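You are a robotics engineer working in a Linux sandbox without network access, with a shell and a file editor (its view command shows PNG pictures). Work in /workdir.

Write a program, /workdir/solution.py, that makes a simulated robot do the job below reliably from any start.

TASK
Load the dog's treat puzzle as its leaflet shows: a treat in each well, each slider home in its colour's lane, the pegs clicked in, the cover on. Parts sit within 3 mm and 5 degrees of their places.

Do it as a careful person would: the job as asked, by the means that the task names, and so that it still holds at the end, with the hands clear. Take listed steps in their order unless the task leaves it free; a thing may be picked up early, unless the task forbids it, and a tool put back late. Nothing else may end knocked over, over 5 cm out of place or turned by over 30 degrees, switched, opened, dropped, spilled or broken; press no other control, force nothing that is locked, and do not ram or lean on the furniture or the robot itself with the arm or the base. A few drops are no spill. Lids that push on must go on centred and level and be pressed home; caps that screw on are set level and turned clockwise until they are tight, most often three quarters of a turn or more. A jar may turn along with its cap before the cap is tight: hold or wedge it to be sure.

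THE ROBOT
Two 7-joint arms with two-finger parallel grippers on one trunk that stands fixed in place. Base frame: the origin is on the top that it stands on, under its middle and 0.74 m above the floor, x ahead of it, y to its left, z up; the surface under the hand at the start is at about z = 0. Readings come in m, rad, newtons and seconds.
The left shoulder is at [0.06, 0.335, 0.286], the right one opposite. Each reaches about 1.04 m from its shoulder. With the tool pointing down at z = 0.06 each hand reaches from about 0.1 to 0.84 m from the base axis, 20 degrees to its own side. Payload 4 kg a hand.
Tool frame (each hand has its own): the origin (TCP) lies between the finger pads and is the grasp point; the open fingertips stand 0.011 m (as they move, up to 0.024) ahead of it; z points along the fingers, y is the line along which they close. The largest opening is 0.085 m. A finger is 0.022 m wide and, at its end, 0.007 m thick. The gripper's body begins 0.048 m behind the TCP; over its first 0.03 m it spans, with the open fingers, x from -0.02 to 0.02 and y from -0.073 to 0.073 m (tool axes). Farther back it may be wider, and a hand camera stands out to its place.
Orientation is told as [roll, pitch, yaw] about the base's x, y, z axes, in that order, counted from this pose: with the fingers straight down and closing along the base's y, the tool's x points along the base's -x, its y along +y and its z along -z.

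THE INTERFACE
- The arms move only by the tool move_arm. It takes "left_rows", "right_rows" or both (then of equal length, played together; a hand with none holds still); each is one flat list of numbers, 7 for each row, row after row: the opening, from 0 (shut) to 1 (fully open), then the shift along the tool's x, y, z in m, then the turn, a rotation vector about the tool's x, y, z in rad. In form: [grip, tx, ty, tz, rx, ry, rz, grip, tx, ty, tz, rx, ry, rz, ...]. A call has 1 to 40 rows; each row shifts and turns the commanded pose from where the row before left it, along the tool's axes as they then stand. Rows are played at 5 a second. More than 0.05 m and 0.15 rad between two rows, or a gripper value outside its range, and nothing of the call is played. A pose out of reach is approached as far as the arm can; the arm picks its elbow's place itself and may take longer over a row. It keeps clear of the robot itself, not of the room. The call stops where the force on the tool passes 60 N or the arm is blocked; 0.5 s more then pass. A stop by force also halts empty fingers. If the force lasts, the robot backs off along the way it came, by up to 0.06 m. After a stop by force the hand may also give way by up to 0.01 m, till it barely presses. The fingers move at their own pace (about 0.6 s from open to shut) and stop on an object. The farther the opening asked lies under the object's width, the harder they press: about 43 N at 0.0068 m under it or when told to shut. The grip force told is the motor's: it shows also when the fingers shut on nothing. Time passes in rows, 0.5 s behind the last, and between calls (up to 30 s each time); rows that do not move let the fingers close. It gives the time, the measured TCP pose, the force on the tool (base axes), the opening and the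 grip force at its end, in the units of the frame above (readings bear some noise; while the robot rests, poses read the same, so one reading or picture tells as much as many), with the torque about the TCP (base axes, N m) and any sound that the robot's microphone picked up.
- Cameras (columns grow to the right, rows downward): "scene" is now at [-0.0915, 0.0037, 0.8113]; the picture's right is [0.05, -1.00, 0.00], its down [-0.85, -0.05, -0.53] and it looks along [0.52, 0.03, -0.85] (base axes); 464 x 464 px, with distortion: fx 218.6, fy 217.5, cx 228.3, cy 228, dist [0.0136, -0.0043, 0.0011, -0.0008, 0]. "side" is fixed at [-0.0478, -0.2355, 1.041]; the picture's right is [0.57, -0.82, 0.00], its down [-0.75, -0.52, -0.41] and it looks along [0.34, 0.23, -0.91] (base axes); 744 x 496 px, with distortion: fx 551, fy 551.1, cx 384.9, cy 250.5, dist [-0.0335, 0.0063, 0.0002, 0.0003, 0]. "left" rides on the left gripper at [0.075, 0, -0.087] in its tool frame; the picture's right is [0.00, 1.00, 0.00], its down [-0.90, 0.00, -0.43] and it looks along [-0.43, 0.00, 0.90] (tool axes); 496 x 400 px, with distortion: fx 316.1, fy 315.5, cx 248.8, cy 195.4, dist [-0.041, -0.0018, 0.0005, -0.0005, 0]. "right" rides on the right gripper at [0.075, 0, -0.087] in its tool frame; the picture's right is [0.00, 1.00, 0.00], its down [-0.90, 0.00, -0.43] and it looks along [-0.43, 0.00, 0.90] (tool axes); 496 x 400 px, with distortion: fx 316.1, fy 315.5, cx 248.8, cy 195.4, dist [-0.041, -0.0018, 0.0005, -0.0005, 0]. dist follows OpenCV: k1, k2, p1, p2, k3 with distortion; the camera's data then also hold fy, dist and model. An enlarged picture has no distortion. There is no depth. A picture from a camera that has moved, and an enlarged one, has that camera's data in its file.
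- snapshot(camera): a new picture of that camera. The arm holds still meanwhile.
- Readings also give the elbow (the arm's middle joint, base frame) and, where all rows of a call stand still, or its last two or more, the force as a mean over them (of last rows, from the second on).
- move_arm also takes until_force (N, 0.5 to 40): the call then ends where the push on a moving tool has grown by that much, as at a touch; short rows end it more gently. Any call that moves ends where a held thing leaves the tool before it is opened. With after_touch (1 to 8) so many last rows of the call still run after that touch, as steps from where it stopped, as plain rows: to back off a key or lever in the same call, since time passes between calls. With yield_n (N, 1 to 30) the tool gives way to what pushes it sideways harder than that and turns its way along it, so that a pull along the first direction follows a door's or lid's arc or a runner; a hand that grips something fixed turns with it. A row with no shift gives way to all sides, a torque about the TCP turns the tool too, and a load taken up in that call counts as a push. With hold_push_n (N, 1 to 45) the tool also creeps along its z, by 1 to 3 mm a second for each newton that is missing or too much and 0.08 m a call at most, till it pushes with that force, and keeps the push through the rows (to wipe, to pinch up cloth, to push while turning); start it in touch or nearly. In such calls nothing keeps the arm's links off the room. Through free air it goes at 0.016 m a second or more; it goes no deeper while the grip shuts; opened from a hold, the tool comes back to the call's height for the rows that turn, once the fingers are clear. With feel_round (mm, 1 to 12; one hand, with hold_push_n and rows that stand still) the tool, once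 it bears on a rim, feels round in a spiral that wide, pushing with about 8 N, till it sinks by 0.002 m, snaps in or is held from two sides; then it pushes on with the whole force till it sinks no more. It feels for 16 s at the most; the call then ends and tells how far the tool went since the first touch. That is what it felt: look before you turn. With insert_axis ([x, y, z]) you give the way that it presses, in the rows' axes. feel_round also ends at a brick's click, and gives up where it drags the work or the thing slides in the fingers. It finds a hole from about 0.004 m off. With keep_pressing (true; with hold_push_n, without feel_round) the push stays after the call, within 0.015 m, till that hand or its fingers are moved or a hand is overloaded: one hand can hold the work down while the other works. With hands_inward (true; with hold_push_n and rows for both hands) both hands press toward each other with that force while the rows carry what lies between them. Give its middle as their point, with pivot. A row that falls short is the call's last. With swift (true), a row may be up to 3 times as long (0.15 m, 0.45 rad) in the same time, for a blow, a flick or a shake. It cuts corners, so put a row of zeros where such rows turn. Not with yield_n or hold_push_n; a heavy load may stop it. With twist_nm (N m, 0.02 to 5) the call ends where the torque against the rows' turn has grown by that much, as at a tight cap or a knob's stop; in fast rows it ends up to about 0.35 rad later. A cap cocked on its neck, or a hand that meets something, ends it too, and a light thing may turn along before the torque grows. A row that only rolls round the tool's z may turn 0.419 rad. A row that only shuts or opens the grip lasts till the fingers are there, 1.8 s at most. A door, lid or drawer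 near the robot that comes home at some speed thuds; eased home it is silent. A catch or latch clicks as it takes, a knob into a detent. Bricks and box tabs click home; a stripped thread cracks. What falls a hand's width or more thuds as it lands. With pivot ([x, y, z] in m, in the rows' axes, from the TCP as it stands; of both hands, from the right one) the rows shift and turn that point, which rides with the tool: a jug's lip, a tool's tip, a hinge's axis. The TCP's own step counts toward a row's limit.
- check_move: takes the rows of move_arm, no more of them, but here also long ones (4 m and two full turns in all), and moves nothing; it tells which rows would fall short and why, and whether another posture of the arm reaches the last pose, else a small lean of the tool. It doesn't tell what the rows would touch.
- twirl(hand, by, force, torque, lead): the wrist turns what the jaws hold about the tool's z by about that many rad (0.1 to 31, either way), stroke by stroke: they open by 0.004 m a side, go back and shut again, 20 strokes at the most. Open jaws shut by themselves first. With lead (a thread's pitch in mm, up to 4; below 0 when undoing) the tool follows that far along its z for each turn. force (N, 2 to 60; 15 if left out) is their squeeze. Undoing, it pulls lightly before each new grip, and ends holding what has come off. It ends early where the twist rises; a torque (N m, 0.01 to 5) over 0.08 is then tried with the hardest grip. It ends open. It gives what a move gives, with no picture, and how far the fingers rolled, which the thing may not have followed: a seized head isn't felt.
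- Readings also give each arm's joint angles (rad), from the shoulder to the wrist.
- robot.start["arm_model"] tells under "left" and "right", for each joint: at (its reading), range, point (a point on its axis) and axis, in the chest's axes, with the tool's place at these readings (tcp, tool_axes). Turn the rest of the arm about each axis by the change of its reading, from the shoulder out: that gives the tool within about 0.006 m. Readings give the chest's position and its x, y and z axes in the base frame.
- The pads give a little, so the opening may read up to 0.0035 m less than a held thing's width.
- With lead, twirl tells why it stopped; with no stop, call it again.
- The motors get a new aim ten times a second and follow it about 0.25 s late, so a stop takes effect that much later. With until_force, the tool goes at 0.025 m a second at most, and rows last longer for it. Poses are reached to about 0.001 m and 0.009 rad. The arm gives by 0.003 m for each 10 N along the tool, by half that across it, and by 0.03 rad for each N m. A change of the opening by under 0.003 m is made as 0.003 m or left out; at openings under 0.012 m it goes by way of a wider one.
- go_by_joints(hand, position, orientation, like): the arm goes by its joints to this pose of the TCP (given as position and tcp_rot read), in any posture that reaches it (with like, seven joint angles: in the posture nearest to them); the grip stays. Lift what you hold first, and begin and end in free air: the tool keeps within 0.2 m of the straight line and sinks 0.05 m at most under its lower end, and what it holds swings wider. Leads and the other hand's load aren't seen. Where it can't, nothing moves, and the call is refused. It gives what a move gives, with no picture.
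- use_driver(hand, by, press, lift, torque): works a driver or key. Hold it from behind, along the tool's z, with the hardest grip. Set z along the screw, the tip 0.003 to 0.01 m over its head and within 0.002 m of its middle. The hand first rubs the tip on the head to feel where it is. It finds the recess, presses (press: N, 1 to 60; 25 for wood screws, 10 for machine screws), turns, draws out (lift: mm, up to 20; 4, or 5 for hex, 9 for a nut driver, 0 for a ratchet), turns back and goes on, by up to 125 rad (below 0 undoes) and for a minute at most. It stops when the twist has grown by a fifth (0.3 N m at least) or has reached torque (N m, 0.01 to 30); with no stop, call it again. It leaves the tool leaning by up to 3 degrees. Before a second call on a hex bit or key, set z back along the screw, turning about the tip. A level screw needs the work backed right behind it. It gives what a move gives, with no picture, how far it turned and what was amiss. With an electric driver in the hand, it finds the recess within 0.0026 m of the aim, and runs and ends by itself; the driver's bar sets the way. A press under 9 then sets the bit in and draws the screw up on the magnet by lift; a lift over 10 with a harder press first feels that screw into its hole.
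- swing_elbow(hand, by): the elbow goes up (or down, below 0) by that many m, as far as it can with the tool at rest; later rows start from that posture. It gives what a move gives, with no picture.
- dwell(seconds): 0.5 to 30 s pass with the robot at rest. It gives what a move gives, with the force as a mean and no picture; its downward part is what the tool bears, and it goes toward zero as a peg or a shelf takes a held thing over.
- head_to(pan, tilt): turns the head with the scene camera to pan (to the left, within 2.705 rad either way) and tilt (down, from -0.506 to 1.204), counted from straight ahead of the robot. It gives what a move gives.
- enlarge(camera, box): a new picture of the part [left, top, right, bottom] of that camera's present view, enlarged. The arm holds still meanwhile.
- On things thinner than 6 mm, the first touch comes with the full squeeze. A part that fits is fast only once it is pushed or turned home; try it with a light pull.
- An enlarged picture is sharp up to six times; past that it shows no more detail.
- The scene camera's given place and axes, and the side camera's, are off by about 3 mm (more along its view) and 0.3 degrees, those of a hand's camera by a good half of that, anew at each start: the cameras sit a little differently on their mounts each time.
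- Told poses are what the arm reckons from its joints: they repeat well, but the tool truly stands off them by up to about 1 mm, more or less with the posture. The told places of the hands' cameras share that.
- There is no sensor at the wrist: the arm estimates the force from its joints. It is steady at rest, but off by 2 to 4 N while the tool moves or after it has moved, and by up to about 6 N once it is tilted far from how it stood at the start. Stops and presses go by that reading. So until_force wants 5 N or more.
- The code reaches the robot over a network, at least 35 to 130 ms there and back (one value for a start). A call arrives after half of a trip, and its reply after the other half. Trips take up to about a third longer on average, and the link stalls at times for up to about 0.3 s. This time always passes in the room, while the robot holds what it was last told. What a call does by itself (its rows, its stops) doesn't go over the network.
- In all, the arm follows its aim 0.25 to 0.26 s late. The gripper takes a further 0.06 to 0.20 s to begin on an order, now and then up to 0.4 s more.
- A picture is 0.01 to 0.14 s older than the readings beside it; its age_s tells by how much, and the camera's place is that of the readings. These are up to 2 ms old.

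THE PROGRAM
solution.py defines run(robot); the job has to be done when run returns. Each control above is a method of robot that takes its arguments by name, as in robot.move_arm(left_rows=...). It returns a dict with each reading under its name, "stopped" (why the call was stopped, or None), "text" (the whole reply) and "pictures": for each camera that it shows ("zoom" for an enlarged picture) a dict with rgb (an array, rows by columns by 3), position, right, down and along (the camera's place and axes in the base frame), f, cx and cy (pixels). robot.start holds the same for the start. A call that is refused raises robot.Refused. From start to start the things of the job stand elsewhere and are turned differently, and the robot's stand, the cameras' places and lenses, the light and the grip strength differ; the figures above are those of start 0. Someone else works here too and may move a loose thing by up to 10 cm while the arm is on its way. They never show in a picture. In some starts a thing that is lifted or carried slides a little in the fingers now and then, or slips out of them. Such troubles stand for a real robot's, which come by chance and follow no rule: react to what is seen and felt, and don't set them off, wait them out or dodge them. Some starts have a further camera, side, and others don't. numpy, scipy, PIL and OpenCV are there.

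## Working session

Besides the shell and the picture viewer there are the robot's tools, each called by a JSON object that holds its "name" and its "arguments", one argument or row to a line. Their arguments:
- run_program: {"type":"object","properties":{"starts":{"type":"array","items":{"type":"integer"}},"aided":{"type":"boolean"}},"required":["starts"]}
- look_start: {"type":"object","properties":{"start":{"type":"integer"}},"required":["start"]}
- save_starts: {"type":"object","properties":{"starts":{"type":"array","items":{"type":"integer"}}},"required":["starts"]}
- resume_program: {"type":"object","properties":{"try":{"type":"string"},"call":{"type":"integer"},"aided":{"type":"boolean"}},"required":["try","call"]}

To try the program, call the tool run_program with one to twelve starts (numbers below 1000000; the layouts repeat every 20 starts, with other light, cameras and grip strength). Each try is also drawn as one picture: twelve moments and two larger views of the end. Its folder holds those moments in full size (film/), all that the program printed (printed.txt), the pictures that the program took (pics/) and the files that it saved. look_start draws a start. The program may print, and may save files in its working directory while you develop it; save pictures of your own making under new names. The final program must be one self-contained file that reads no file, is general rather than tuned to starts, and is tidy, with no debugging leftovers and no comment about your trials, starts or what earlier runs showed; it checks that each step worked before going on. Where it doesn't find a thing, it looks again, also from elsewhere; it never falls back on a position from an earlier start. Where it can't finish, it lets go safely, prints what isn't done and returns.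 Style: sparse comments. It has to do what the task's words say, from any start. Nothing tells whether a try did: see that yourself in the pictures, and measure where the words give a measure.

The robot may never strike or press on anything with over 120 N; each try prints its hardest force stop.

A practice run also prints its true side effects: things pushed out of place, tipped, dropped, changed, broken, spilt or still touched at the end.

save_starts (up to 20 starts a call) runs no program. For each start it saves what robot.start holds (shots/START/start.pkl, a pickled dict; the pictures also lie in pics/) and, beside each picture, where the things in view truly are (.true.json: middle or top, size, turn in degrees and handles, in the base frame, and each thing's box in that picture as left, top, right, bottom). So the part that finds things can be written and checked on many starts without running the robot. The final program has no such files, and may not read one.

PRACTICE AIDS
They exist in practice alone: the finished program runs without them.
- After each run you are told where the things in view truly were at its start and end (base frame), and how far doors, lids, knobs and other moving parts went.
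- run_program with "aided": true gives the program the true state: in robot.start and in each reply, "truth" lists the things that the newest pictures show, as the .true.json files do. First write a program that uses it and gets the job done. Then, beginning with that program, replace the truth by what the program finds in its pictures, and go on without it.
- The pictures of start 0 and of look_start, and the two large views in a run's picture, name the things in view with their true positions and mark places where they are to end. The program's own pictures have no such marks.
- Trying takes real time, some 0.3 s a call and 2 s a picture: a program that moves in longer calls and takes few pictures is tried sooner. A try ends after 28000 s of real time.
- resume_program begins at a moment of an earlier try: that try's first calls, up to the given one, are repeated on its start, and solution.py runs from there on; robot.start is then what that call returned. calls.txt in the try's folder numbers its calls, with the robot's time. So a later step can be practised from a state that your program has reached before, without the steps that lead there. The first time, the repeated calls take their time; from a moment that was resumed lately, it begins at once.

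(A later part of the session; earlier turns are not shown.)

```bash
cd /workdir; cat src/i_job.py
```

```text
# ---------------------------------------------------------------- the job

SETBACKS_IN_A_ROW = 8
AIMS = [(0, 0), (0, 0), (1, 0), (-1, 0), (2, 0), (-2, 0), (0, 1), (0, -1), (1, 1), (-1, -1), (1, -1), (-1, 1), (3, 0), (-3, 0)]
SKEWS = sorted(itertools.product((0, 10, -10, 20, -20), (0, 2.5, -2.5)), key=lambda skew: abs(skew[0]) + 5 * abs(skew[1]))


class Job(Bench):
    def pick(self, part, grasp):
        kind, (_, arm, grip, tool, opening, joints) = part.kind, grasp
        self.use(arm, opening)
        target = part.pose @ tool
        self.travel(arm, shift(*35 * way_out(target)) @ target, joints)
        view = self.scene.mask(arm.look(origin(part.pose), kind.radius + 20))
        pose, quality = refit_part(kind, [view], part.pose, (3, 3, 0.3, 0, 0, 4), reaches=(5, 3, 2, 1))
        note('pregrasp', arm.name, tilt(target @ DOWN), origin(pose - part.pose), quality, views=[view], kind=kind, pose=pose)
        if quality < 0.5 or norm(origin(pose - part.pose)) > 6:
            raise Retry(f'the {kind.name} is not where it was')
        target = pose @ tool
        arm.line(shift(*18 * way_out(target)) @ target)
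        if arm.line(target, 25, until_force=12)['stopped'] and norm(origin(arm.pose - target)) > 2:
            raise Retry(f'the hand met something beside the {kind.name}')
        arm.reach(target, 20, 1)
        arm.grip(0)
        note('gripped', arm.width, 0, arm.force, origin(arm.pose - target))
        if abs(arm.width + 1 - grip.width) > 3:
            arm.grip(opening)
            raise Retry(f'the {kind.name} is not gripped well')
        self.hold = Hold(arm, part, shift(*origin(inv(arm.pose) @ target) * [1, 0, 1]) @ inv(grip.tool))
        self.scene.loose.remove(part)
        arm.line(shift(z=12) @ arm.pose, 30)
        arm.line(shift(z=25) @ arm.pose)
        self.measure_hold()

    def measure_hold(self):
        self.check_hold()
        hold, kind = self.hold, self.hold.kind
        view = hold.arm.look(origin(hold.place()), kind.radius + 12)
        pose, quality = fit_held(kind, view, hold.arm.pose, hold.gripped)
        note('hold', origin(pose - hold.gripped), np.degrees(Rotation.from_matrix((pose @ inv(hold.gripped))[:3, :3]).as_rotvec()), quality, views=[view], kind=kind, pose=hold.arm.pose @ pose)
        if quality < 0.35:
            raise Retry(f'the {kind.name} is not seen well in the hand')
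        hold.pose = pose

    def tool_for(self, goal):
        """The tool pose that brings the held part to the goal."""
        return goal @ inv(self.hold.pose)

    def choose(self, goals, prices):
        """The best of the goals for the held part."""
        arm = self.hold.arm
        costs, joints = self.space().rate(arm, self.tool_for(goals), self.hold.width + 1, RELEASE)
        costs += prices + np.abs(joints - arm.joints).max(1) / 150 + self.scatter(len(goals))
        if np.isinf(costs).all():
            raise Retry(f'the {self.hold.kind.name} cannot be set down there as it is held')
        return goals[costs.argmin()]

    def release(self):
        hold, self.hold = self.hold, None
        hold.part.pose = hold.place()
        self.scene.loose.append(hold.part)
        hold.arm.grip(hold.width + 1 + RELEASE)
        hold.arm.line(shift(*35 * way_out(hold.arm.pose)) @ hold.arm.pose, 50)

    def put_down(self, goal):
        arm = self.hold.arm
        self.travel(arm, shift(z=30) @ self.tool_for(goal))
        arm.line(shift(z=12) @ self.tool_for(goal))
        arm.line(self.tool_for(goal), 15, until_force=8)
        self.check_hold()
        self.release()

    def put_aside(self):
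        poses, prices = set_downs(self.hold.kind, self.hold.pose)
        spots = np.reshape(free_spots(self.scene, self.hold.part), (-1, 1, 3))
        prices = np.arange(len(spots))[:, None] / 5 + prices
        self.put_down(self.choose((frame(origin=spots) @ poses).reshape(-1, 4, 4), prices.ravel()))

    def grasps(self, part):
        """In a tight spot the fingers come down off centre or askew, and right the part as they close."""
        space = self.space(part)
        for twist, aside in SKEWS:
            skew = shift(y=aside) @ turn('z', twist)
            grasps = find_grasps(space, part.kind, part.pose, scatter=self.scatter, step=5, skew=skew)
            if grasps:
                break
        return grasps

    def fetch(self, part, place):
        """Picks the part up so that it can go to the place, by way of a free spot if need be."""
        for attempt in range(4):
            space, grasps, entry = self.space(part), self.grasps(part), entries(place, self.scene.puzzle)
            cost, direct, _ = best_carry(space, [grasp for grasp in grasps if grasp.grip.final], lambda _: entry)
            staged = None
            if grasps and cost > grasps[0].cost + 4 and (attempt == 0 or direct is None):
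                _, staged, stage = plan_stage(self.scene, space, part, grasps, entry, cost - 1)
            note('plan', place.name, grasps[0].cost if grasps else np.inf, cost, bool(staged))
            if staged:
                self.pick(part, staged)
                self.put_down(stage)
                self.inspect(part)
            elif direct:
                return self.pick(part, direct)
            elif not self.make_room(part):
                break
        raise Retry(f'no way to take the {part.kind.name} is found')

    def make_room(self, part):
        """Moves a close neighbour to a free spot."""
        for other in sorted(self.scene.loose, key=lambda other: norm(origin(other.pose - part.pose)))[1:]:
            if norm(origin(other.pose - part.pose)) < 90 and self.grasps(other):
                self.pick(other, self.grasps(other)[0])
                self.put_aside()
                self.inspect(other)
                self.inspect(part)
                return True
        return False

    def aim(self, entry):
        """The tool pose that brings the held part to the entry, by fresh pictures of both."""
        self.measure_hold()
        self.refit_puzzle(self.hold.arm)
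        return self.tool_for(self.scene.puzzle @ entry)

    def put_in(self, place):
        """Lowers the held part into the puzzle, aiming a little aside if it meets a rim, and lets go of it."""
        arm, part = self.hold.arm, self.hold.part
        entry = inv(self.scene.puzzle) @ self.choose(*entries(place, self.scene.puzzle))
        clear = shift(z=max(PUZZLE_TOP + 3 - apply(entry, part.kind.points)[:, 2].min(), 3))
        self.travel(arm, shift(z=22) @ clear @ self.tool_for(self.scene.puzzle @ entry))
        target = self.aim(entry)
        for along, across in AIMS[:8] if part.kind in SLIDERS else AIMS:
            arm.reach(clear @ target, 40, 2)
            if part.kind in SLIDERS:
                target = self.aim(entry @ shift(0.8 * across) @ turn('z', along))
            else:
                closing = arm.pose[:3, 1]
                target = shift(*1.5 * along * np.cross(closing, UP) + 0.8 * across * closing) @ self.aim(entry)
            arm.reach(clear @ target, 20)
            arm.line(target, 10, until_force={TREAT: 7, PEG: 9}.get(part.kind, 13))
            note('down', bool(LAST[0]['stopped']), origin(arm.pose - target), arm.force, along, across)
            self.check_hold()
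            if arm.pose[2, 3] < target[2, 3] + 4:
                self.release()
                part.pose, part.place = self.scene.puzzle @ shift(*place.nearest(origin(entry))), place
                return
        raise Retry(f'the {part.kind.name} does not go in')

    def reach_to_poke(self, part, start, end, spins):
        """Brings shut fingertips to start, in a posture that also serves for end (both in the puzzle's frame)."""
        def tools(point):
            return self.scene.puzzle @ shift(*point) @ spins @ DOWN @ shift(z=-fingertip(0))

        space, best = self.space(part), (np.inf,)
        for arm in self.arms:
            (costs, joints), (onward, _) = (space.rate(arm, tools(point), 0) for point in (start, end))
            costs += onward + tilt(spins) + np.abs(joints - arm.joints).max(1) / 60 + 3 * (arm.pose[2, 3] > 250)
            if costs.min() < best[0]:
                best = costs.min(), arm, costs.argmin()
        if len(best) == 1:
            raise Retry(f'no hand reaches the {part.kind.name}')
        _, arm, k = best
        self.use(arm, 0)
        self.travel(arm, shift(z=35) @ tools(start)[k])
        self.refit_puzzle(arm)
        if arm.line(tools(start)[k], 25, until_force=10)['stopped'] and part.kind in SLIDERS:
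            raise Retry(f'the hand met something at the {part.kind.name}')
        return arm, tools(end)[k]

    def slide_home(self, part):
        behind, at = [0, -20, 0.5], self.scene.in_puzzle(origin(part.pose))
        roll, pitch, yaw = grid((0, 8, -8, 15, -15), (0, 12, -12), (90, -90)).T
        arm, end = self.reach_to_poke(part, part.place.nearest(at) + behind - 5 * ALONG, part.place.home + behind + 2 * ALONG,
                                      turn('z', yaw) @ turn('y', pitch) @ turn('x', roll))
        arm.line(end, 25, until_force=25)
        note('slid', LAST[0]['stopped'], origin(inv(end) @ arm.pose), arm.force @ self.scene.puzzle[:3, :3])
        arm.line(shift(*-5 * self.scene.puzzle[:3, 1]) @ arm.pose, 25)
        arm.line(shift(z=35) @ arm.pose)

    def press_home(self, part):
        """Presses harder each time, and lets up in between so that a cocked peg rights itself. True once it snaps."""
        top = self.scene.in_puzzle(origin(part.pose))[2] + part.kind.top
        x, y, z = part.place.home
        arm, end = self.reach_to_poke(part, (x, y, top + 4), (x, y, z + part.kind.top), SPINS[::2])
        snaps = arm.snaps
        # Under load the hand strays away from its shoulder, so it presses a little towards it.
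        way = (arm.shoulder - origin(end)) * [1, 1, 0] / 2800 - UP
        for force in (15, 22, 22, 30, 37, 44):
            arm.line(shift(z=-2) @ end, 10, until_force=8)
            note('touch', bool(LAST[0]['stopped']), origin(arm.pose - end), arm.force, heard(LAST[0]))
            arm.play(np.zeros((10, 6)), hold_push_n=force, insert_axis=(way @ arm.pose[:3, :3] / norm(way)).tolist())
            note('pressed', force, LAST[0]['stopped'], origin(arm.pose - end), arm.force, heard(LAST[0]))
            proud = arm.pose[2, 3] - end[2, 3]
            arm.line(shift(z=proud + 5) @ end, 20)
            if arm.snaps > snaps or part.kind is COVER and proud < 1.5 or proud > 9:
                break
        arm.line(shift(z=40) @ arm.pose)
        return arm.snaps > snaps

    def centre(self, part):
        """Feels for the treat's top, and drags it to the middle of its well or off its rim. True if it lies flat."""
        off = (self.scene.in_puzzle(origin(part.pose)) - part.place.home) * [1, 1, 0]
        top = part.place.home + part.kind.top * UP
        arm, end = self.reach_to_poke(part, top + off / 2 + 14 * UP, top + off / 2, SPINS[::2])
        arm.line(shift(z=-2) @ end, 10, until_force=7)
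        note('ontreat', bool(LAST[0]['stopped']), origin(arm.pose - end), arm.force)
        if arm.pose[2, 3] > end[2, 3] + 2.5:
            off += self.random.choice(ring(3, 0))
        if norm(off) > 1.5:
            step = -off @ (inv(arm.pose) @ self.scene.puzzle)[:3, :3].T / 4000
            arm.play([np.zeros(6)] * 3 + [(*step, 0, 0, 0)] * 4, hold_push_n=7)
            note('dragged', LAST[0]['stopped'], origin(arm.pose - end), arm.force)
        flat = arm.pose[2, 3] < end[2, 3] + 2.5
        arm.line(shift(z=40) @ arm.pose)
        return flat

    def fill(self, place):
        scene = self.scene
        parts = [part for part in scene.loose if part.kind is place.kind and part.place in (place, None)]
        if not parts:
            raise Retry(f'no {place.kind.name} is found')
        part = next((part for part in parts if part.place), None)
        if part is None:
            parts = list(filter(scene.on_puzzle, parts)) or parts
            part = min(parts, key=lambda part: min((grasp.cost for grasp in self.grasps(part)), default=np.inf))
            self.fetch(part, place)
            self.put_in(place)
            self.inspect(part)
        if not self.seat(part, place):
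            raise Retry(f'the {place.kind.name} does not sit right')
        scene.loose.remove(part)
        scene.filled.append(place)
        self.setbacks = 0

    def seat(self, part, place):
        """Brings a part home over its last stretch, and tells whether it is seen or heard to be there."""
        flat = True
        for within in {TREAT: (1.9, 1.9, 3), PEG: (1.5, 1.5, 1.5)}.get(part.kind, (1.9, 1.9, 2.5)):
            if part.place is not place:
                return False
            if part.kind is TREAT:
                flat = self.centre(part)
            elif part.kind in SLIDERS:
                self.slide_home(part)
            elif self.press_home(part):
                return True
            part.pose = self.scene.puzzle @ shift(*place.home)
            self.inspect(part)
            off = norm(self.scene.in_puzzle(origin(part.pose)) - place.home)
            if part.place is place and flat and off < within and tilt(part.pose) < 5:
                return True
        return False

    def back_off(self):
        for arm in self.arms:
            if arm.pose[2, 3] < 110:
                arm.line(shift(z=45) @ arm.pose, 40)
        with contextlib.suppress(Retry):
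            self.check_hold()

    def complete(self):
        """Fills the places in the leaflet's order; after a setback it takes stock anew."""
        with contextlib.suppress(Retry):
            self.wake()
        while self.setbacks < SETBACKS_IN_A_ROW:
            try:
                if self.hold:
                    self.survey()
                    self.put_aside()
                self.take_stock()
                for place in PLACES:
                    if place not in self.scene.filled:
                        self.fill(place)
                return
            except Exception as setback:
                print(f'Setback: {setback}')
                note('SETBACK', setback, '' if isinstance(setback, Retry) else 'CRASH ' + traceback.format_exc())
                self.setbacks += 1
                self.back_off()

    def leave(self):
        if self.hold:
            with contextlib.suppress(Retry, self.robot.Refused):
                self.put_aside()
        if self.hold:
            arm = self.hold.arm
            arm.line(shift(z=-arm.pose[2, 3]) @ arm.pose, 25, until_force=8)
            self.release()
        for arm in sorted(self.arms, key=lambda arm: -arm.pose[2, 3]):
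            with contextlib.suppress(Retry, self.robot.Refused):
                self.park(arm)


def run(robot):
    job = Job(robot)
    job.complete()
    job.leave()
    undone = [place.name for place in PLACES if place not in job.scene.filled]
    print('Not done: ' + ', '.join(undone) if undone else 'The puzzle is loaded.')
```

```bash
cd /workdir; cat src/h_work.py src/f_scene.py
```

```text
# ---------------------------------------------------------------- moving and looking

NOTHING = np.zeros((0, 3))


class Hold:
    """A part in a hand, with its pose in the tool's frame: as it was gripped and as it was last seen."""

    def __init__(self, arm, part, pose):
        self.arm, self.part, self.kind, self.width = arm, part, part.kind, arm.width
        self.gripped = self.pose = pose

    def place(self):
        return self.arm.pose @ self.pose


class Bench:
    def __init__(self, robot):
        self.robot, self.scene = robot, Scene()
        self.arms = self.left, self.right = Arm(robot, 'left'), Arm(robot, 'right')
        self.hold, self.setbacks, self.random = None, 0, np.random.default_rng(0)

    def scatter(self, count):
        """Added to costs, so that a choice which failed is not made again and again."""
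        return min(self.setbacks, 3) * self.random.random(count)

    def space(self, without=None):
        return Space(self.scene, self.arms, without)

    def holds(self, arm):
        return self.hold is not None and self.hold.arm is arm

    def check_hold(self):
        hold = self.hold
        if hold and hold.arm.width < hold.width - 3:
            self.hold = None
            raise Retry(f'the {hold.kind.name} slipped out')

    def travel(self, arm, pose, joints=None):
        self.park(self.right if arm is self.left else self.left)
        self.go(arm, pose, joints)

    def go(self, arm, pose, joints=None):
        goal = arm.inverse(pose, joints)
        if np.isnan(goal).any():
            raise Retry(f'the {arm.name} arm does not reach there')
        load = apply(self.hold.pose, self.hold.kind.points[::4]) if self.holds(arm) else NOTHING
        space = self.space()
        stops = next(filter(None, (space.route(arm, goal, load, self.random, spread) for spread in (1, 1.5, 2, 3) * 4)), None)
        if not stops:
            raise Retry(f'the {arm.name} arm has no free way')
        for stop in stops:
            arm.swing(stop)
            self.check_hold()

    def park(self, arm):
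        pose = park_pose(arm, self.scene)
        if norm(origin(pose - arm.pose)) > 10:
            self.go(arm, pose)

    def use(self, arm, opening):
        if arm.opening != opening and not self.holds(arm):
            arm.grip(opening)

    def wake(self):
        for arm in self.arms:
            arm.line(shift(-20, 0, max(0, 350 - arm.pose[2, 3])) @ arm.pose)
        for arm in sorted(self.arms, key=lambda arm: -abs(arm.pose[1, 3])):
            joints = arm.inverse(shift(340, 280 * arm.side, 350) @ turn('z', 180) @ DOWN)
            joints[6] = np.clip(arm.joints[6], -140, 140)
            arm.swing(joints)

    def survey(self, x=330):
        """Takes pictures of the whole table, and finds the puzzle and the fixtures in them."""
        taken = []
        for arm, stops in ((self.right, (-405, -155)), (self.left, (345, 95, -125))):
            self.use(arm, FULL_OPENING)
            for y in stops:
                self.travel(arm, shift(x, y, 330) @ turn('z', 90 * arm.side) @ DOWN)
                taken.append((arm, arm.look()))
        views = [view for _, view in taken]
        self.scene.puzzle = find_puzzle(views, self.scene.puzzle)
        self.scene.read_fixtures(views)
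        for arm in self.arms:
            if not arm.calibrated:
                self.calibrate(arm)
        for arm, view in taken:
            view.pose = view.told @ arm.mount
        self.scene.read_fixtures(views)
        note('survey', origin(self.scene.puzzle), views=views, pose=self.scene.puzzle)
        return [self.scene.mask(view) for view in views]

    def calibrate(self, arm):
        """Finds how the hand's camera really sits, from the puzzle seen all round."""
        self.use(arm, FULL_OPENING)
        x, y, _ = origin(self.scene.puzzle)
        views = []
        for roll, height in list(zip((-135, -45, 45, 135), (200, 140, 200, 140)))[::1 if arm.joints[6] < 0 else -1]:
            for z in (height, 260):
                joints = arm.inverse(shift(min(x, 350), y, z) @ turn('z', 180) @ DOWN)
                if np.isfinite(joints).all():
                    joints[6] = roll
                    self.travel(arm, arm.forward(joints)[2], joints)
                    views.append(arm.look())
                    break
        pose, mount, quality = fit_puzzle(views, find_puzzle(views), (6, 6, 0.1, 0, 0, 3), np.array([2, 2, 3, .2, .2, .2]))
        note('calibrate', arm.name, origin(pose), origin(mount), quality)
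        if quality < 0.5:
            raise Retry('the puzzle is not seen well')
        arm.mount, arm.calibrated, self.scene.puzzle = mount, True, pose

    def refit_puzzle(self, arm):
        """Measures the puzzle's pose from where the hand is."""
        view = arm.look()
        for part in self.scene.others():
            for piece in part.pieces() if part.kind is not TREAT else []:
                view.hide(piece)
        if self.hold:
            for piece in self.hold.kind.pieces:
                view.hide(apply(self.hold.place(), 1.05 * piece))
        fits = [fit_puzzle([view], self.scene.puzzle @ shift(*step), (4, 4, 0.3, 0, 0, 2), reaches=(4, 3, 2, 1.2, 0.8))
                for step in np.r_[np.zeros((1, 3)), ring(3, 0, 4)]]
        pose, _, quality = max(fits, key=lambda fit: fit[2])
        note('puzzle', origin(inv(self.scene.puzzle) @ pose), quality, views=[view], pose=pose)
        if quality < 0.4:
            raise Retry('the puzzle is not where it was')
        self.scene.puzzle = shift(z=-pose[2, 3]) @ pose

    def vantages(self, arm, point, without, count, on_puzzle):
        """Tool poses that show the point from different sides and, if asked, much of the puzzle."""
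        space = self.space(without)
        x, y, z, yaw = grid(range(-180, 181, 30), range(-180, 181, 30), (150, 210), range(0, 360, 45)).T
        poses = shift(point[0] + x, point[1] + y, z) @ turn('z', yaw) @ DOWN
        pixels = arm.camera.project(apply(inv(poses), point[None])[:, 0])
        sight = origin(poses @ arm.camera.pose) - point
        slant = np.degrees(np.arctan2(norm(sight[:, :2], axis=1), sight[:, 2]))
        keep = (np.abs(pixels - [248, 150]) < [160, 75]).all(1) & (slant > 10) & (slant < 38) & (poses[:, 0, 3] > 100)
        poses, sight, slant = poses[keep], sight[keep], slant[keep]
        costs, joints = space.rate(arm, poses, FULL_OPENING, back=0)
        line = point + sight[:, None] / sight[:, None, 2:] * np.arange(4, 120, 4)[:, None]
        costs += np.abs(slant - 30) / 8 + 3 * (space.gap(space.wide, line) < 0) + poses[:, 2, 3] / 100
        if on_puzzle:
            pixels = arm.camera.project(apply(inv(poses) @ self.scene.puzzle, EDGE_POINTS[::5]))
            costs += 15 * np.clip(0.6 - (np.abs(pixels - [248, 130]) < [240, 125]).all(-1).mean(-1), 0, None)
        ways, chosen, last = sight / norm(sight, axis=1, keepdims=True), [], arm.joints
        for _ in range(count):
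            total = costs + np.abs(joints - last).max(1) / 60
            for other in chosen:
                total += 12 * np.clip(0.8 - norm(ways - ways[other], axis=1), 0, None)
            if np.isfinite(total).any():
                chosen.append(total.argmin())
                last = joints[chosen[-1]]
        return poses[chosen]

    def close_views(self, part, on_puzzle):
        """Enlarged pictures of a part; on the puzzle, each is first aligned with the puzzle."""
        point, views = origin(part.pose), []
        arm = self.left if point[1] > self.scene.wall - 600 else self.right
        self.use(arm, FULL_OPENING)
        for pose in self.vantages(arm, point, part, 2 if part.place else 3, on_puzzle):
            self.travel(arm, pose)
            views.append(self.scene.mask(arm.look(point, part.kind.radius + 30), not on_puzzle))
            if on_puzzle:
                self.refit_puzzle(arm)
                views[-1].puzzle = self.scene.puzzle
        for view in views if on_puzzle else []:
            view.pose, view.puzzle = self.scene.puzzle @ inv(view.puzzle) @ view.pose, self.scene.puzzle
        return views

    def inspect(self, part):
        """Measures a part's pose from close by, and whether it is on the last stretch to a place. Gives the fit's quality."""
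        scene, kind = self.scene, part.kind
        near, on_puzzle = scene.in_puzzle(origin(part.pose)), scene.on_puzzle(part)
        views = self.close_views(part, on_puzzle)
        part.place = None
        for place in PLACES:
            if place.kind is kind and place not in scene.filled and norm((place.nearest(near) - near)[:2]) < 12:
                pose, quality = fit_in_place(place, views, scene.puzzle, near)
                note('inplace', place.name, scene.in_puzzle(origin(pose)) - place.home, tilt(pose), quality, views=views, kind=kind, pose=pose)
                if quality > 0.55:
                    part.pose, part.place = pose, place
                    return quality
                if kind is TREAT:
                    raise Retry('the well is empty')
        pose, quality = find_pose(kind, views, origin(part.pose), scene.doubt)
        note('inspect', kind.name, origin(pose), tilt(pose), quality, views=views, kind=kind, pose=pose)
        if quality < (0.62 if on_puzzle else 0.5):
            raise Retry(f'the {kind.name} is not seen well')
        part.pose = scene.settle(kind, pose)
        return quality

    def take_stock(self):
        """Finds every part that is not yet in its place. A poor fit counts only where no better one shows."""
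        scene, kinds = self.scene, (RED, BLUE, COVER, YELLOW, PEG, TREAT)
        scene.loose = []
        for attempt, x in enumerate(np.roll((330, 260, 385), -(self.setbacks // 2))):
            views, doubtful = self.survey(x), []
            for on_puzzle, kind in itertools.product((False, True), kinds):
                for part in filter(scene.lacks, scene.candidates(views, kind, on_puzzle, 3 + attempt + self.setbacks // 2)):
                    with contextlib.suppress(Retry):
                        quality = self.inspect(part)
                        if quality < 0.68:
                            doubtful.append((quality, part))
                        elif scene.lacks(part):
                            scene.loose.append(part)
            for _, part in sorted(doubtful, key=lambda fit: -fit[0]):
                if scene.lacks(part):
                    scene.loose.append(part)
            if not any(map(scene.missing, kinds)):
                return


# ---------------------------------------------------------------- the table top

CELL, CORNER = 2., np.array([-200., -860.])
FLOOR_PLAN = np.dstack([*(np.mgrid[:480, :800] * CELL + CORNER[:, None, None]), np.zeros((480, 800))])
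BOARD_TOP, STAND_TOP, TALL = 10., 24., 900.
POSTS = [(0, 0, 52), (60, 330, 52), (60, -330, 52)]


def cells(points):
    index = np.rint((points[..., :2] - CORNER) / CELL).astype(int)
    return index[..., 0].clip(0, FLOOR_PLAN.shape[0] - 1), index[..., 1].clip(0, FLOOR_PLAN.shape[1] - 1)


def plan_in(pose):
    return np.moveaxis(apply(inv(pose), FLOOR_PLAN)[..., :2], -1, 0)


def rectangle(pose, half_x, half_y):
    x, y = plan_in(pose)
    return (np.abs(x) < half_x) & (np.abs(y) < half_y)


def overhead(view, image, height, missing):
    """The image as laid on a level plane at that height."""
    points = FLOOR_PLAN + [0, 0, height]
    pixels = view.project(points)
    return np.where(view.sees(pixels) & (view.scale(points) > 0), view.sample(image, pixels), missing)


def mosaic(views, feature, height):
    layers = np.array([overhead(view, feature(view).astype(np.float32), height, np.nan) for view in views])
    distance = np.array([norm(FLOOR_PLAN - origin(view.pose), axis=-1) for view in views]) + 1e4 * np.isnan(layers)
    return np.nan_to_num(np.take_along_axis(layers, distance.argmin(0)[None], 0)[0])


def greenness(view):
    return np.minimum(hue_near(view, 122, 66), (view.saturation - 0.06) / 0.05)


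class Part:
    """A part on the table; place is set while it is on the last stretch to that place."""

    def __init__(self, kind, pose):
        self.kind, self.pose, self.place = kind, pose, None

    def pieces(self):
        return [apply(self.pose, piece) for piece in self.kind.pieces]


class Scene:
    """Heights of everything on the table, and the loose parts."""

    def __init__(self):
        self.puzzle, self.boards, self.stands, self.leaflets = None, [], [], []
        self.wall = 440.
        self.loose, self.filled = [], []
        self.draw_fixtures()

    def read_fixtures(self, views):
        self.read_boards(views)
        self.read_leaflets(views)
        x, y = plan_in(np.eye(4))
        wood = mosaic(views, lambda view: view.warmth > 0.45, 0)[(x[:, 0] > 200) & (x[:, 0] < 420)].mean(0) > 0.5
        self.wall = y[0][wood].max(initial=self.wall)
        self.draw_fixtures()

    def draw_fixtures(self):
        """Until the table has been seen, all of it counts as taken up."""
        x, y = plan_in(np.eye(4))
        height = np.zeros_like(x) if self.leaflets else np.where(x > 440, 270., 80.)
        for board in self.boards:
            height[rectangle(board, 110, 120)] = BOARD_TOP
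        for stand in self.stands:
            height[rectangle(stand, 75, 15)] = STAND_TOP
        for leaflet in self.leaflets:
            depth, across = plan_in(leaflet)
            height = np.maximum(height, np.where((depth > 0) & (np.abs(across) < 215), np.minimum(2 * depth + 4, 270), 0))
        for post_x, post_y, radius in POSTS:
            height[np.hypot(x - post_x, y - post_y) < radius] = TALL if post_y == 0 else 340
        height[(y > self.wall) | (x > max((leaflet[0, 3] for leaflet in self.leaflets), default=470) + 185)] = TALL
        self.fixtures = height

    def read_boards(self, views):
        green = mosaic(views, lambda view: greenness(view) > 0, BOARD_TOP)
        solid = cv2.morphologyEx((green > 0.5).astype(np.uint8), cv2.MORPH_OPEN, disc(2))
        count, labels = cv2.connectedComponents(cv2.dilate(solid, disc(4)))
        self.boards, self.stands = [], []
        for label in range(1, count):
            centre, size, angle = cv2.minAreaRect(FLOOR_PLAN[(labels == label) & (solid > 0), :2].astype(np.float32))
            if 180 < min(size) and max(size) < 280:
                self.boards.append(shift(*centre) @ turn('z', angle + 90 * (size[0] > size[1])))
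                for quarter in range(0, 360, 90):
                    stand = self.boards[-1] @ turn('z', quarter) @ shift(y=60)
                    if green[rectangle(stand, 70, 9)].mean() < 0.15:
                        self.stands.append(stand)

    def read_leaflets(self, views):
        """Their feet are the two long edges where wood gives way to paper."""
        paper = mosaic(views, lambda view: np.clip((0.5 - view.saturation) / 0.15, 0, 1) * (greenness(view) < 0), 0)
        edges = []
        for angle in np.arange(-12, 12.1, 0.75):
            turned = paper[cells(apply(turn('z', angle), FLOOR_PLAN))].astype(np.float32)
            step = cv2.blur(np.roll(turned, -2, 0) - np.roll(turned, 2, 0), (int(420 / CELL), 3))
            step[(FLOOR_PLAN[..., 0] < 330) | (FLOOR_PLAN[..., 0] > 620)] = 0
            edges += [(step[row, column], turn('z', angle) @ shift(*FLOOR_PLAN[row, column]))
                      for column, row in enumerate(step.argmax(0)) if step[row, column] > 0.25]
        self.leaflets = []
        for _, pose in sorted(edges, key=lambda edge: -edge[0]):
            if len(self.leaflets) < 2 and all(abs(pose[1, 3] - other[1, 3]) > 400 for other in self.leaflets):
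                self.leaflets.append(pose)

    def ground_at(self, points):
        if self.puzzle is None:
            return self.fixtures[cells(points)]
        x, y, _ = np.moveaxis(apply(inv(self.puzzle), points), -1, 0)
        return np.maximum(self.fixtures[cells(points)], puzzle_height(x, y))

    def in_puzzle(self, point):
        return apply(inv(self.puzzle), point[None])[0]

    def on_puzzle(self, part):
        return np.all(np.abs(self.in_puzzle(origin(part.pose))[:2]) < [130, 87.5])

    def others(self, without=None):
        seated = [Part(place.kind, self.puzzle @ shift(*place.home)) for place in self.filled]
        return seated + [part for part in self.loose if part is not without]

    def heights(self, without=None):
        height = self.ground_at(FLOOR_PLAN)
        for part in self.others(without):
            for piece in part.pieces():
                mask = np.zeros(height.shape, np.uint8)
                cv2.fillConvexPoly(mask, cv2.convexHull(np.c_[cells(piece)[::-1]].astype(np.int32)), 1)
                height = np.maximum(height, mask * piece[:, 2].max())
        return height

    def gaps(self, kind, pose):
        """How far the part's lowest point is over the ground: at least and at most, given the map's edges."""
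        points = apply(pose, kind.points)
        ground = self.ground_at(points[:, None] + ring(3, 0, 6))
        return (points[:, 2] - ground.max(1)).min(), (points[:, 2] - ground.min(1)).min(), np.ptp(ground) > 0

    def doubt(self, kind, pose):
        """Against a pose that floats, sinks in, or leans with nothing to lean on."""
        least, most, on_step = self.gaps(kind, pose)
        resting = min(abs(tilt(pose) - angle) for angle in kind.rests) < 4
        return min(0.2, 0.02 * max(0, least - 2, -most - 2)) + (0 if resting else 0.05 if on_step else 0.15)

    def settle(self, kind, pose):
        """Sets a pose that is nearly at rest exactly so, and spins a round part so that its y is level."""
        axis = pose[:3, 2] * (-1 if kind is TREAT and pose[2, 2] < 0 else 1)
        lean, swing = np.degrees([np.arccos(np.clip(axis[2], -1, 1)), np.arctan2(axis[1], axis[0])])
        rest = min(kind.rests, key=lambda angle: abs(angle - lean))
        resting = abs(rest - lean) < 4
        if kind not in SLIDERS:
            pose = shift(*origin(pose)) @ turn('z', swing) @ turn('y', rest if resting else lean)
        elif lean < 4:
            pose = shift(*origin(pose)) @ turn('z', np.degrees(np.arctan2(pose[1, 0], pose[0, 0])))
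        least, most, _ = self.gaps(kind, pose)
        drop = np.clip(0, least, most)
        return shift(z=-drop) @ pose if abs(drop) < 4 else pose

    def mask(self, view, puzzle=False):
        """Hides the leaflets and the robot's posts, which look like pegs, and if asked the puzzle's top."""
        if puzzle:
            view.hide(apply(self.puzzle, grid((-130, 130), (-87.5, 87.5), (PUZZLE_TOP,))))
        for leaflet in self.leaflets:
            view.hide(apply(leaflet, np.r_[grid((-1.5, 190), (-215, 215), (0,)), grid((100,), (-215, 215), (200,))]))
        for x, y, radius in POSTS:
            view.hide(lathe((radius, 0), (radius, min(250, view.pose[2, 3] - 80))) + [x, y, 0])
        return view

    def sightings(self, views, kind, on_puzzle):
        """Places that look like that kind, the likeliest first."""
        x, y = plan_in(np.eye(4))
        allowed = (self.fixtures < 20) & (x > -30) & (y < self.wall - 20) & (y > self.wall - 1170)
        allowed &= rectangle(self.puzzle, 130, 87.5) if on_puzzle else ~rectangle(self.puzzle, 134, 92)
        height, found = (LANE_FLOOR if on_puzzle else 7) + {TREAT: 9, PEG: 11, COVER: 22}.get(kind, 7), []
        for view in views:
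            standing = spots(overhead(view, tint(view, kind), height, -2), 1 / CELL, kind) * allowed
            standing = np.minimum(standing, 1.5) + 0.05 * standing
            for _ in range(10):
                peak = np.unravel_index(standing.argmax(), standing.shape)
                if standing[peak] < 0.25:
                    break
                point = FLOOR_PLAN[peak] + [0, 0, height]
                found.append((standing[peak] - norm((point - origin(view.pose))[:2]) / view.pose[2, 3], point))
                standing[np.hypot(x - point[0], y - point[1]) < 1.6 * kind.radius] = 0
        return [point for _, point in sorted(found, key=lambda entry: -entry[0])]

    def missing(self, kind):
        return sum(place.kind is kind for place in PLACES) - sum(part.kind is kind for part in self.others())

    def vacant(self, kind, point):
        """Whether no known part is there, other than a treat in a well under something else."""
        return all(norm((point - origin(part.pose))[:2]) > 0.6 * part.kind.radius + 4
                   or part.kind is TREAT and kind is not TREAT and point[2] > LANE_FLOOR for part in self.others())

    def lacks(self, part):
        return self.missing(part.kind) and self.vacant(part.kind, origin(part.pose))

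    def candidates(self, views, kind, on_puzzle, spare):
        """What may be the missing parts of that kind, with rough poses, the likeliest first."""
        missing, tried, found = self.missing(kind), [], []
        for point in self.sightings(views, kind, on_puzzle) if missing else []:
            if sum(quality > 0.75 for _, quality in found) > missing + spare - 4 or len(tried) > missing + 5 * spare:
                break
            if self.vacant(kind, point) and all(norm(point - other) > 1.3 * kind.radius for other in tried):
                tried.append(point)
                showing = [view for view in views if view.sees(view.project(ring(kind.spot, 0, 8) + point)).mean() > 0.6]
                showing.sort(key=lambda view: -view.scale(point))
                try:
                    found.append(find_pose(kind, showing[:3], point, self.doubt, effort=0))
                except Retry:
                    found.append((shift(*point), 0))
        return [Part(kind, pose) for pose, _ in sorted(found, key=lambda fit: -fit[1])][:missing + spare]
```

```bash
cd /workdir; ls runs | tail -15; ls runs/023_start109; cat runs/023_start109/printed.txt; sed -n 360,570p runs/023_start109/calls.txt | cut -c1-160
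```

```text
021_start94
021_start97
022_start85
022_start86
022_start97
023_start100
023_start101
023_start102
023_start103
023_start104
023_start105
023_start106
023_start107
023_start108
023_start109
calls.txt
film
film.png
pics
printed.txt
solution.py
Setback: stopped (right hand): the held thing left the tool; the commanded pose is now the measured one
Setback: the peg does not go in
Setback: the peg does not go in
Setback: stopped (right hand): the held thing left the tool; the commanded pose is now the measured one
Setback: the peg does not go in
Setback: the peg is not seen well in the hand
Setback: the peg does not go in
Setback: the peg does not go in
Not done: the peg behind the red slider, the peg behind the yellow slider, the peg behind the blue slider, the cover on
360 656.7 s move_arm
361 658.8 s go_by_joints
362 658.9 s snapshot
363 660.9 s move_arm
364 665.9 s move_arm
365 666.8 s move_arm
366 667.9 s move_arm
367 669.7 s move_arm
368 675.2 s go_by_joints
369 679.0 s go_by_joints
370 679.1 s enlarge
371 679.1 s snapshot
372 682.4 s go_by_joints
373 682.5 s enlarge
374 682.5 s snapshot
375 684.4 s move_arm
376 692.4 s go_by_joints
377 692.5 s enlarge
378 693.5 s move_arm
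379 694.8 s move_arm
380 696.3 s move_arm
381 697.3 s move_arm
382 698.2 s move_arm
383 698.3 s enlarge
384 700.8 s go_by_joints
385 704.0 s go_by_joints
386 704.0 s enlarge
387 704.7 s snapshot
388 705.9 s move_arm
389 706.0 s enlarge
390 706.7 s snapshot
391 707.5 s move_arm
392 709.6 s move_arm
393 711.0 s move_arm
394 712.3 s move_arm
395 714.1 s move_arm
396 718.8 s go_by_joints
397 723.4 s go_by_joints
398 723.4 s enlarge
399 723.5 s snapshot
400 725.7 s go_by_joints
401 725.8 s enlarge
402 725.8 s snapshot
403 727.8 s move_arm
404 730.8 s go_by_joints
405 730.8 s snapshot
406 732.8 s move_arm
407 738.0 s move_arm
408 738.7 s move_arm
409 739.9 s move_arm
410 741.6 s move_arm
411 747.5 s go_by_joints
412 751.4 s go_by_joints
413 751.4 s enlarge
414 751.5 s snapshot
415 754.5 s go_by_joints
416 754.5 s enlarge
417 754.6 s snapshot
418 757.4 s move_arm
419 767.7 s go_by_joints
420 767.8 s enlarge
421 768.7 s move_arm
422 770.1 s move_arm
423 771.4 s move_arm
424 772.5 s move_arm
425 773.5 s move_arm
426 773.5 s enlarge
427 777.3 s go_by_joints
428 779.1 s move_arm
429 781.0 s move_arm
430 787.5 s go_by_joints
431 787.6 s snapshot
432 790.8 s go_by_joints
433 790.9 s snapshot
434 792.6 s move_arm
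435 796.4 s go_by_joints
436 799.0 s go_by_joints
437 799.0 s snapshot
438 802.0 s go_by_joints
439 802.1 s snapshot
440 804.4 s go_by_joints
441 804.4 s snapshot
442 813.9 s go_by_joints
443 816.3 s go_by_joints
444 816.4 s enlarge
445 819.8 s go_by_joints
446 819.8 s enlarge
447 824.4 s go_by_joints
448 824.4 s enlarge
449 837.4 s go_by_joints
450 840.7 s go_by_joints
451 840.7 s enlarge
452 842.8 s go_by_joints
453 842.8 s enlarge
454 847.9 s go_by_joints
455 847.9 s enlarge
456 851.8 s go_by_joints
457 851.9 s enlarge
458 854.1 s go_by_joints
459 854.2 s enlarge
460 859.9 s go_by_joints
461 860.0 s enlarge
462 865.2 s go_by_joints
463 865.2 s enlarge
464 868.4 s go_by_joints
465 868.5 s enlarge
466 874.4 s go_by_joints
467 879.0 s go_by_joints
468 879.1 s enlarge
469 884.0 s move_arm
470 890.6 s go_by_joints
471 897.2 s go_by_joints
472 901.6 s go_by_joints
473 905.7 s go_by_joints
474 905.7 s enlarge
475 906.7 s move_arm
476 908.0 s move_arm
477 909.5 s move_arm
478 910.5 s move_arm
479 911.4 s move_arm
480 911.5 s enlarge
481 913.6 s go_by_joints
482 915.4 s go_by_joints
483 917.4 s go_by_joints
484 917.5 s enlarge
485 917.7 s snapshot
486 918.9 s move_arm
487 919.0 s enlarge
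488 919.2 s snapshot
489 920.1 s move_arm
490 920.8 s move_arm
491 921.6 s move_arm
492 923.8 s move_arm
493 924.8 s move_arm
494 924.8 s enlarge
495 925.0 s snapshot
496 927.4 s move_arm
497 928.1 s move_arm
498 928.1 s enlarge
499 928.4 s snapshot
500 929.2 s move_arm
501 930.0 s move_arm
502 932.1 s move_arm
503 933.2 s move_arm
504 933.3 s enlarge
505 933.5 s snapshot
506 934.4 s move_arm
507 935.2 s move_arm
508 935.9 s move_arm
509 938.2 s move_arm
510 939.1 s move_arm
511 939.2 s enlarge
512 939.5 s snapshot
513 940.5 s move_arm
514 942.7 s move_arm
515 943.6 s move_arm
516 943.7 s enlarge
517 943.9 s snapshot
518 945.0 s move_arm
519 947.3 s move_arm
520 948.2 s move_arm
521 948.3 s enlarge
522 948.5 s snapshot
523 949.4 s move_arm
524 950.1 s move_arm
525 950.9 s move_arm
526 953.0 s move_arm
527 953.8 s move_arm
528 953.8 s enlarge
529 954.1 s snapshot
530 954.9 s move_arm
531 957.2 s move_arm
532 958.1 s move_arm
533 958.2 s enlarge
534 958.4 s snapshot
535 959.2 s move_arm
536 961.5 s move_arm
537 962.4 s move_arm
538 962.5 s enlarge
539 962.7 s snapshot
540 963.7 s move_arm
541 964.5 s move_arm
542 965.2 s move_arm
543 967.4 s move_arm
544 968.3 s move_arm
545 968.3 s enlarge
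546 968.6 s snapshot
547 969.5 s move_arm
548 970.2 s move_arm
549 970.9 s move_arm
550 973.1 s move_arm
551 974.0 s move_arm
552 974.1 s enlarge
553 974.4 s snapshot
554 975.2 s move_arm
555 975.9 s move_arm
556 976.7 s move_arm
557 978.9 s move_arm
558 979.8 s move_arm
559 979.8 s enlarge
560 980.1 s snapshot
561 981.1 s move_arm
562 983.3 s move_arm
563 984.2 s move_arm
564 984.3 s enlarge
565 984.6 s snapshot
566 985.8 s move_arm
567 986.5 s move_arm
568 987.3 s move_arm
569 989.6 s move_arm
570 991.4 s move_arm
```

```bash
cd /workdir; cat mont.py; ls runs/023_start109/pics | grep png | sed -n 95,150p | tr '\n' ' '
```

```text
import sys
from PIL import Image, ImageDraw
out=sys.argv[1]; cols=int(sys.argv[2]); sc=float(sys.argv[3]); fs=sys.argv[4:]
ims=[Image.open(f).convert('RGB') for f in fs]
ims=[i.resize((int(i.width*sc),int(i.height*sc)),Image.LANCZOS) for i in ims]
w=max(i.width for i in ims);h=max(i.height for i in ims)
W=Image.new('RGB',(w*cols,h*((len(ims)+cols-1)//cols)))
for k,i in enumerate(ims):
    W.paste(i,(k%cols*w,k//cols*h)); ImageDraw.Draw(W).text((k%cols*w+3,k//cols*h+3),fs[k].split('/')[-1],fill=(0,255,255))
W.save(out)
1115_left.png 1117_zoom.png 1118_left.png 1121_zoom.png 1122_left.png 1129_zoom.png 112_zoom.png 1130_left.png 1136_zoom.png 1137_left.png 1143_zoom.png 1144_left.png 1150_zoom.png 1151_left.png 1157_zoom.png 1158_left.png 115_zoom.png 1164_zoom.png 1165_left.png 1170_zoom.png 1171_left.png 1175_zoom.png 1176_left.png 1180_zoom.png 1181_left.png 1187_zoom.png 1188_left.png 1193_zoom.png 1194_left.png 119_zoom.png 1200_zoom.png 1201_left.png 1209_right.png 1211_right.png 1214_left.png 1216_left.png 1218_left.png 1231_right.png 1233_right.png 1237_left.png 1239_left.png 123_zoom.png 1241_left.png 1244_zoom.png 1246_zoom.png 1248_zoom.png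 1251_zoom.png 1253_zoom.png 1255_zoom.png 1257_zoom.png 1259_zoom.png 1261_zoom.png 1264_zoom.png 1266_zoom.png 1269_zoom.png 126_zoom.png 
```

```bash
cd /workdir; P=runs/023_start109/pics; ls $P | grep png | sort -n | awk -F_ '$1>=365 && $1<=500' | tr '\n' ' '; python3 mont.py pics/m1.png 4 0.8 $(for n in 371 374 387 390 399 402 405 414 417 437 439 441 485 488 495 499; do ls $P/${n}_[lr]*.png; done)
```

```text
366_zoom.png 372_zoom.png 375_zoom.png 376_right.png 378_zoom.png 379_right.png 383_zoom.png 384_right.png 388_zoom.png 389_right.png 392_zoom.png 393_right.png 401_zoom.png 402_left.png 404_zoom.png 405_left.png 408_left.png 417_zoom.png 418_right.png 420_zoom.png 421_right.png 424_zoom.png 430_zoom.png 434_zoom.png 435_right.png 437_zoom.png 438_right.png 446_zoom.png 447_left.png 449_zoom.png 450_left.png 453_left.png 462_zoom.png 463_right.png 465_zoom.png 466_right.png 469_zoom.png 475_zoom.png 481_right.png 483_right.png 487_left.png 489_left.png 491_left.png 494_zoom.png 496_zoom.png 499_zoom.png ls: cannot access 'runs/023_start109/pics/371_[lr]*.png': No such file or directory
ls: cannot access 'runs/023_start109/pics/374_[lr]*.png': No such file or directory
ls: cannot access 'runs/023_start109/pics/387_[lr]*.png': No such file or directory
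ls: cannot access 'runs/023_start109/pics/390_[lr]*.png': No such file or directory
ls: cannot access 'runs/023_start109/pics/399_[lr]*.png': No such file or directory
ls: cannot access 'runs/023_start109/pics/414_[lr]*.png': No such file or directory
ls: cannot access 'runs/023_start109/pics/417_[lr]*.png': No such file or directory
ls: cannot access 'runs/023_start109/pics/437_[lr]*.png': No such file or directory
ls: cannot access 'runs/023_start109/pics/439_[lr]*.png': No such file or directory
ls: cannot access 'runs/023_start109/pics/441_[lr]*.png': No such file or directory
ls: cannot access 'runs/023_start109/pics/485_[lr]*.png': No such file or directory
ls: cannot access 'runs/023_start109/pics/488_[lr]*.png': No such file or directory
ls: cannot access 'runs/023_start109/pics/495_[lr]*.png': No such file or directory
ls: cannot access 'runs/023_start109/pics/499_[lr]*.png': No such file or directory
```

View /workdir/pics/m1.png

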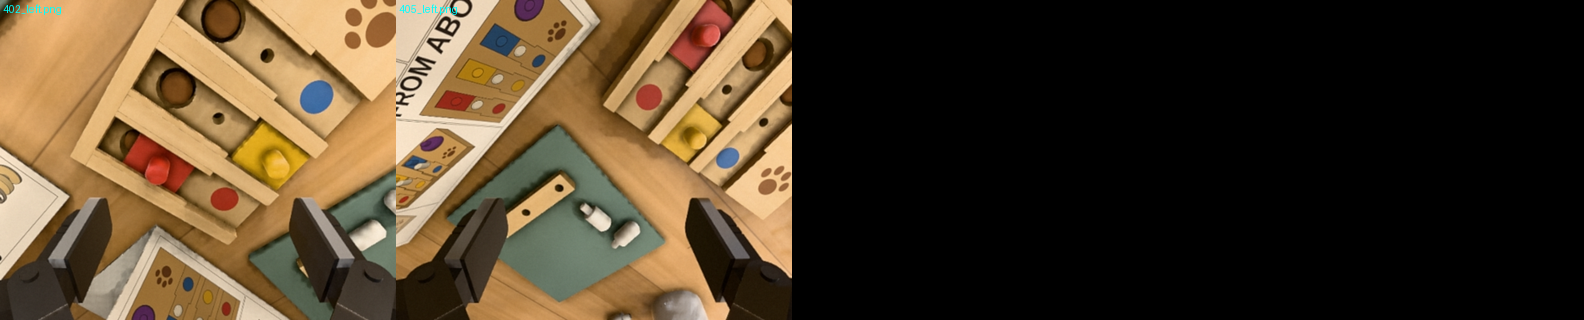

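```bash
cd /workdir; P=runs/023_start109/pics; L=$(ls $P | grep png | sort -n | awk -F_ '$1>=318 && $1<=402'); echo $L; python3 mont.py pics/m1.png 6 0.55 $(for f in $L; do echo $P/$f; done); sed -n 290,375p runs/023_start109/calls.txt | tr '\n' ';'
```

```text
318_right.png 324_zoom.png 330_zoom.png 332_zoom.png 333_left.png 335_zoom.png 336_left.png 342_zoom.png 343_left.png 345_zoom.png 347_left.png 350_left.png 357_zoom.png 358_right.png 360_zoom.png 361_right.png 366_zoom.png 372_zoom.png 375_zoom.png 376_right.png 378_zoom.png 379_right.png 383_zoom.png 384_right.png 388_zoom.png 389_right.png 392_zoom.png 393_right.png 401_zoom.png 402_left.png
290 554.8 s snapshot;291 556.1 s move_arm;292 556.1 s enlarge;293 556.8 s snapshot;294 559.1 s move_arm;295 560.4 s move_arm;296 561.8 s move_arm;297 563.5 s move_arm;298 564.8 s go_by_joints;299 564.9 s enlarge;300 564.9 s snapshot;301 567.3 s go_by_joints;302 567.3 s enlarge;303 567.4 s snapshot;304 569.5 s move_arm;305 571.8 s go_by_joints;306 571.8 s snapshot;307 573.8 s move_arm;308 578.8 s move_arm;309 579.5 s move_arm;310 580.6 s move_arm;311 585.8 s go_by_joints;312 589.0 s go_by_joints;313 589.0 s enlarge;314 589.1 s snapshot;315 592.0 s go_by_joints;316 592.1 s enlarge;317 592.1 s snapshot;318 594.2 s move_arm;319 596.7 s go_by_joints;320 600.0 s go_by_joints;321 600.0 s enlarge;322 601.0 s move_arm;323 602.4 s move_arm;324 603.9 s move_arm;325 604.8 s move_arm;326 605.8 s move_arm;327 605.8 s enlarge;328 609.7 s go_by_joints;329 612.7 s go_by_joints;330 612.7 s enlarge;331 613.3 s snapshot;332 614.7 s move_arm;333 614.8 s enlarge;334 615.3 s snapshot;335 616.2 s move_arm;336 618.3 s move_arm;337 619.1 s move_arm;338 619.1 s enlarge;339 619.8 s snapshot;340 620.6 s move_arm;341 622.5 s move_arm;342 623.3 s move_arm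;343 623.3 s enlarge;344 624.0 s snapshot;345 626.0 s move_arm;346 627.0 s move_arm;347 627.0 s enlarge;348 627.6 s snapshot;349 629.9 s move_arm;350 631.2 s move_arm;351 632.6 s move_arm;352 634.5 s move_arm;353 645.8 s go_by_joints;354 649.9 s go_by_joints;355 649.9 s enlarge;356 650.0 s snapshot;357 654.5 s go_by_joints;358 654.5 s enlarge;359 654.6 s snapshot;360 656.7 s move_arm;361 658.8 s go_by_joints;362 658.9 s snapshot;363 660.9 s move_arm;364 665.9 s move_arm;365 666.8 s move_arm;366 667.9 s move_arm;367 669.7 s move_arm;368 675.2 s go_by_joints;369 679.0 s go_by_joints;370 679.1 s enlarge;371 679.1 s snapshot;372 682.4 s go_by_joints;373 682.5 s enlarge;374 682.5 s snapshot;375 684.4 s move_arm;
```

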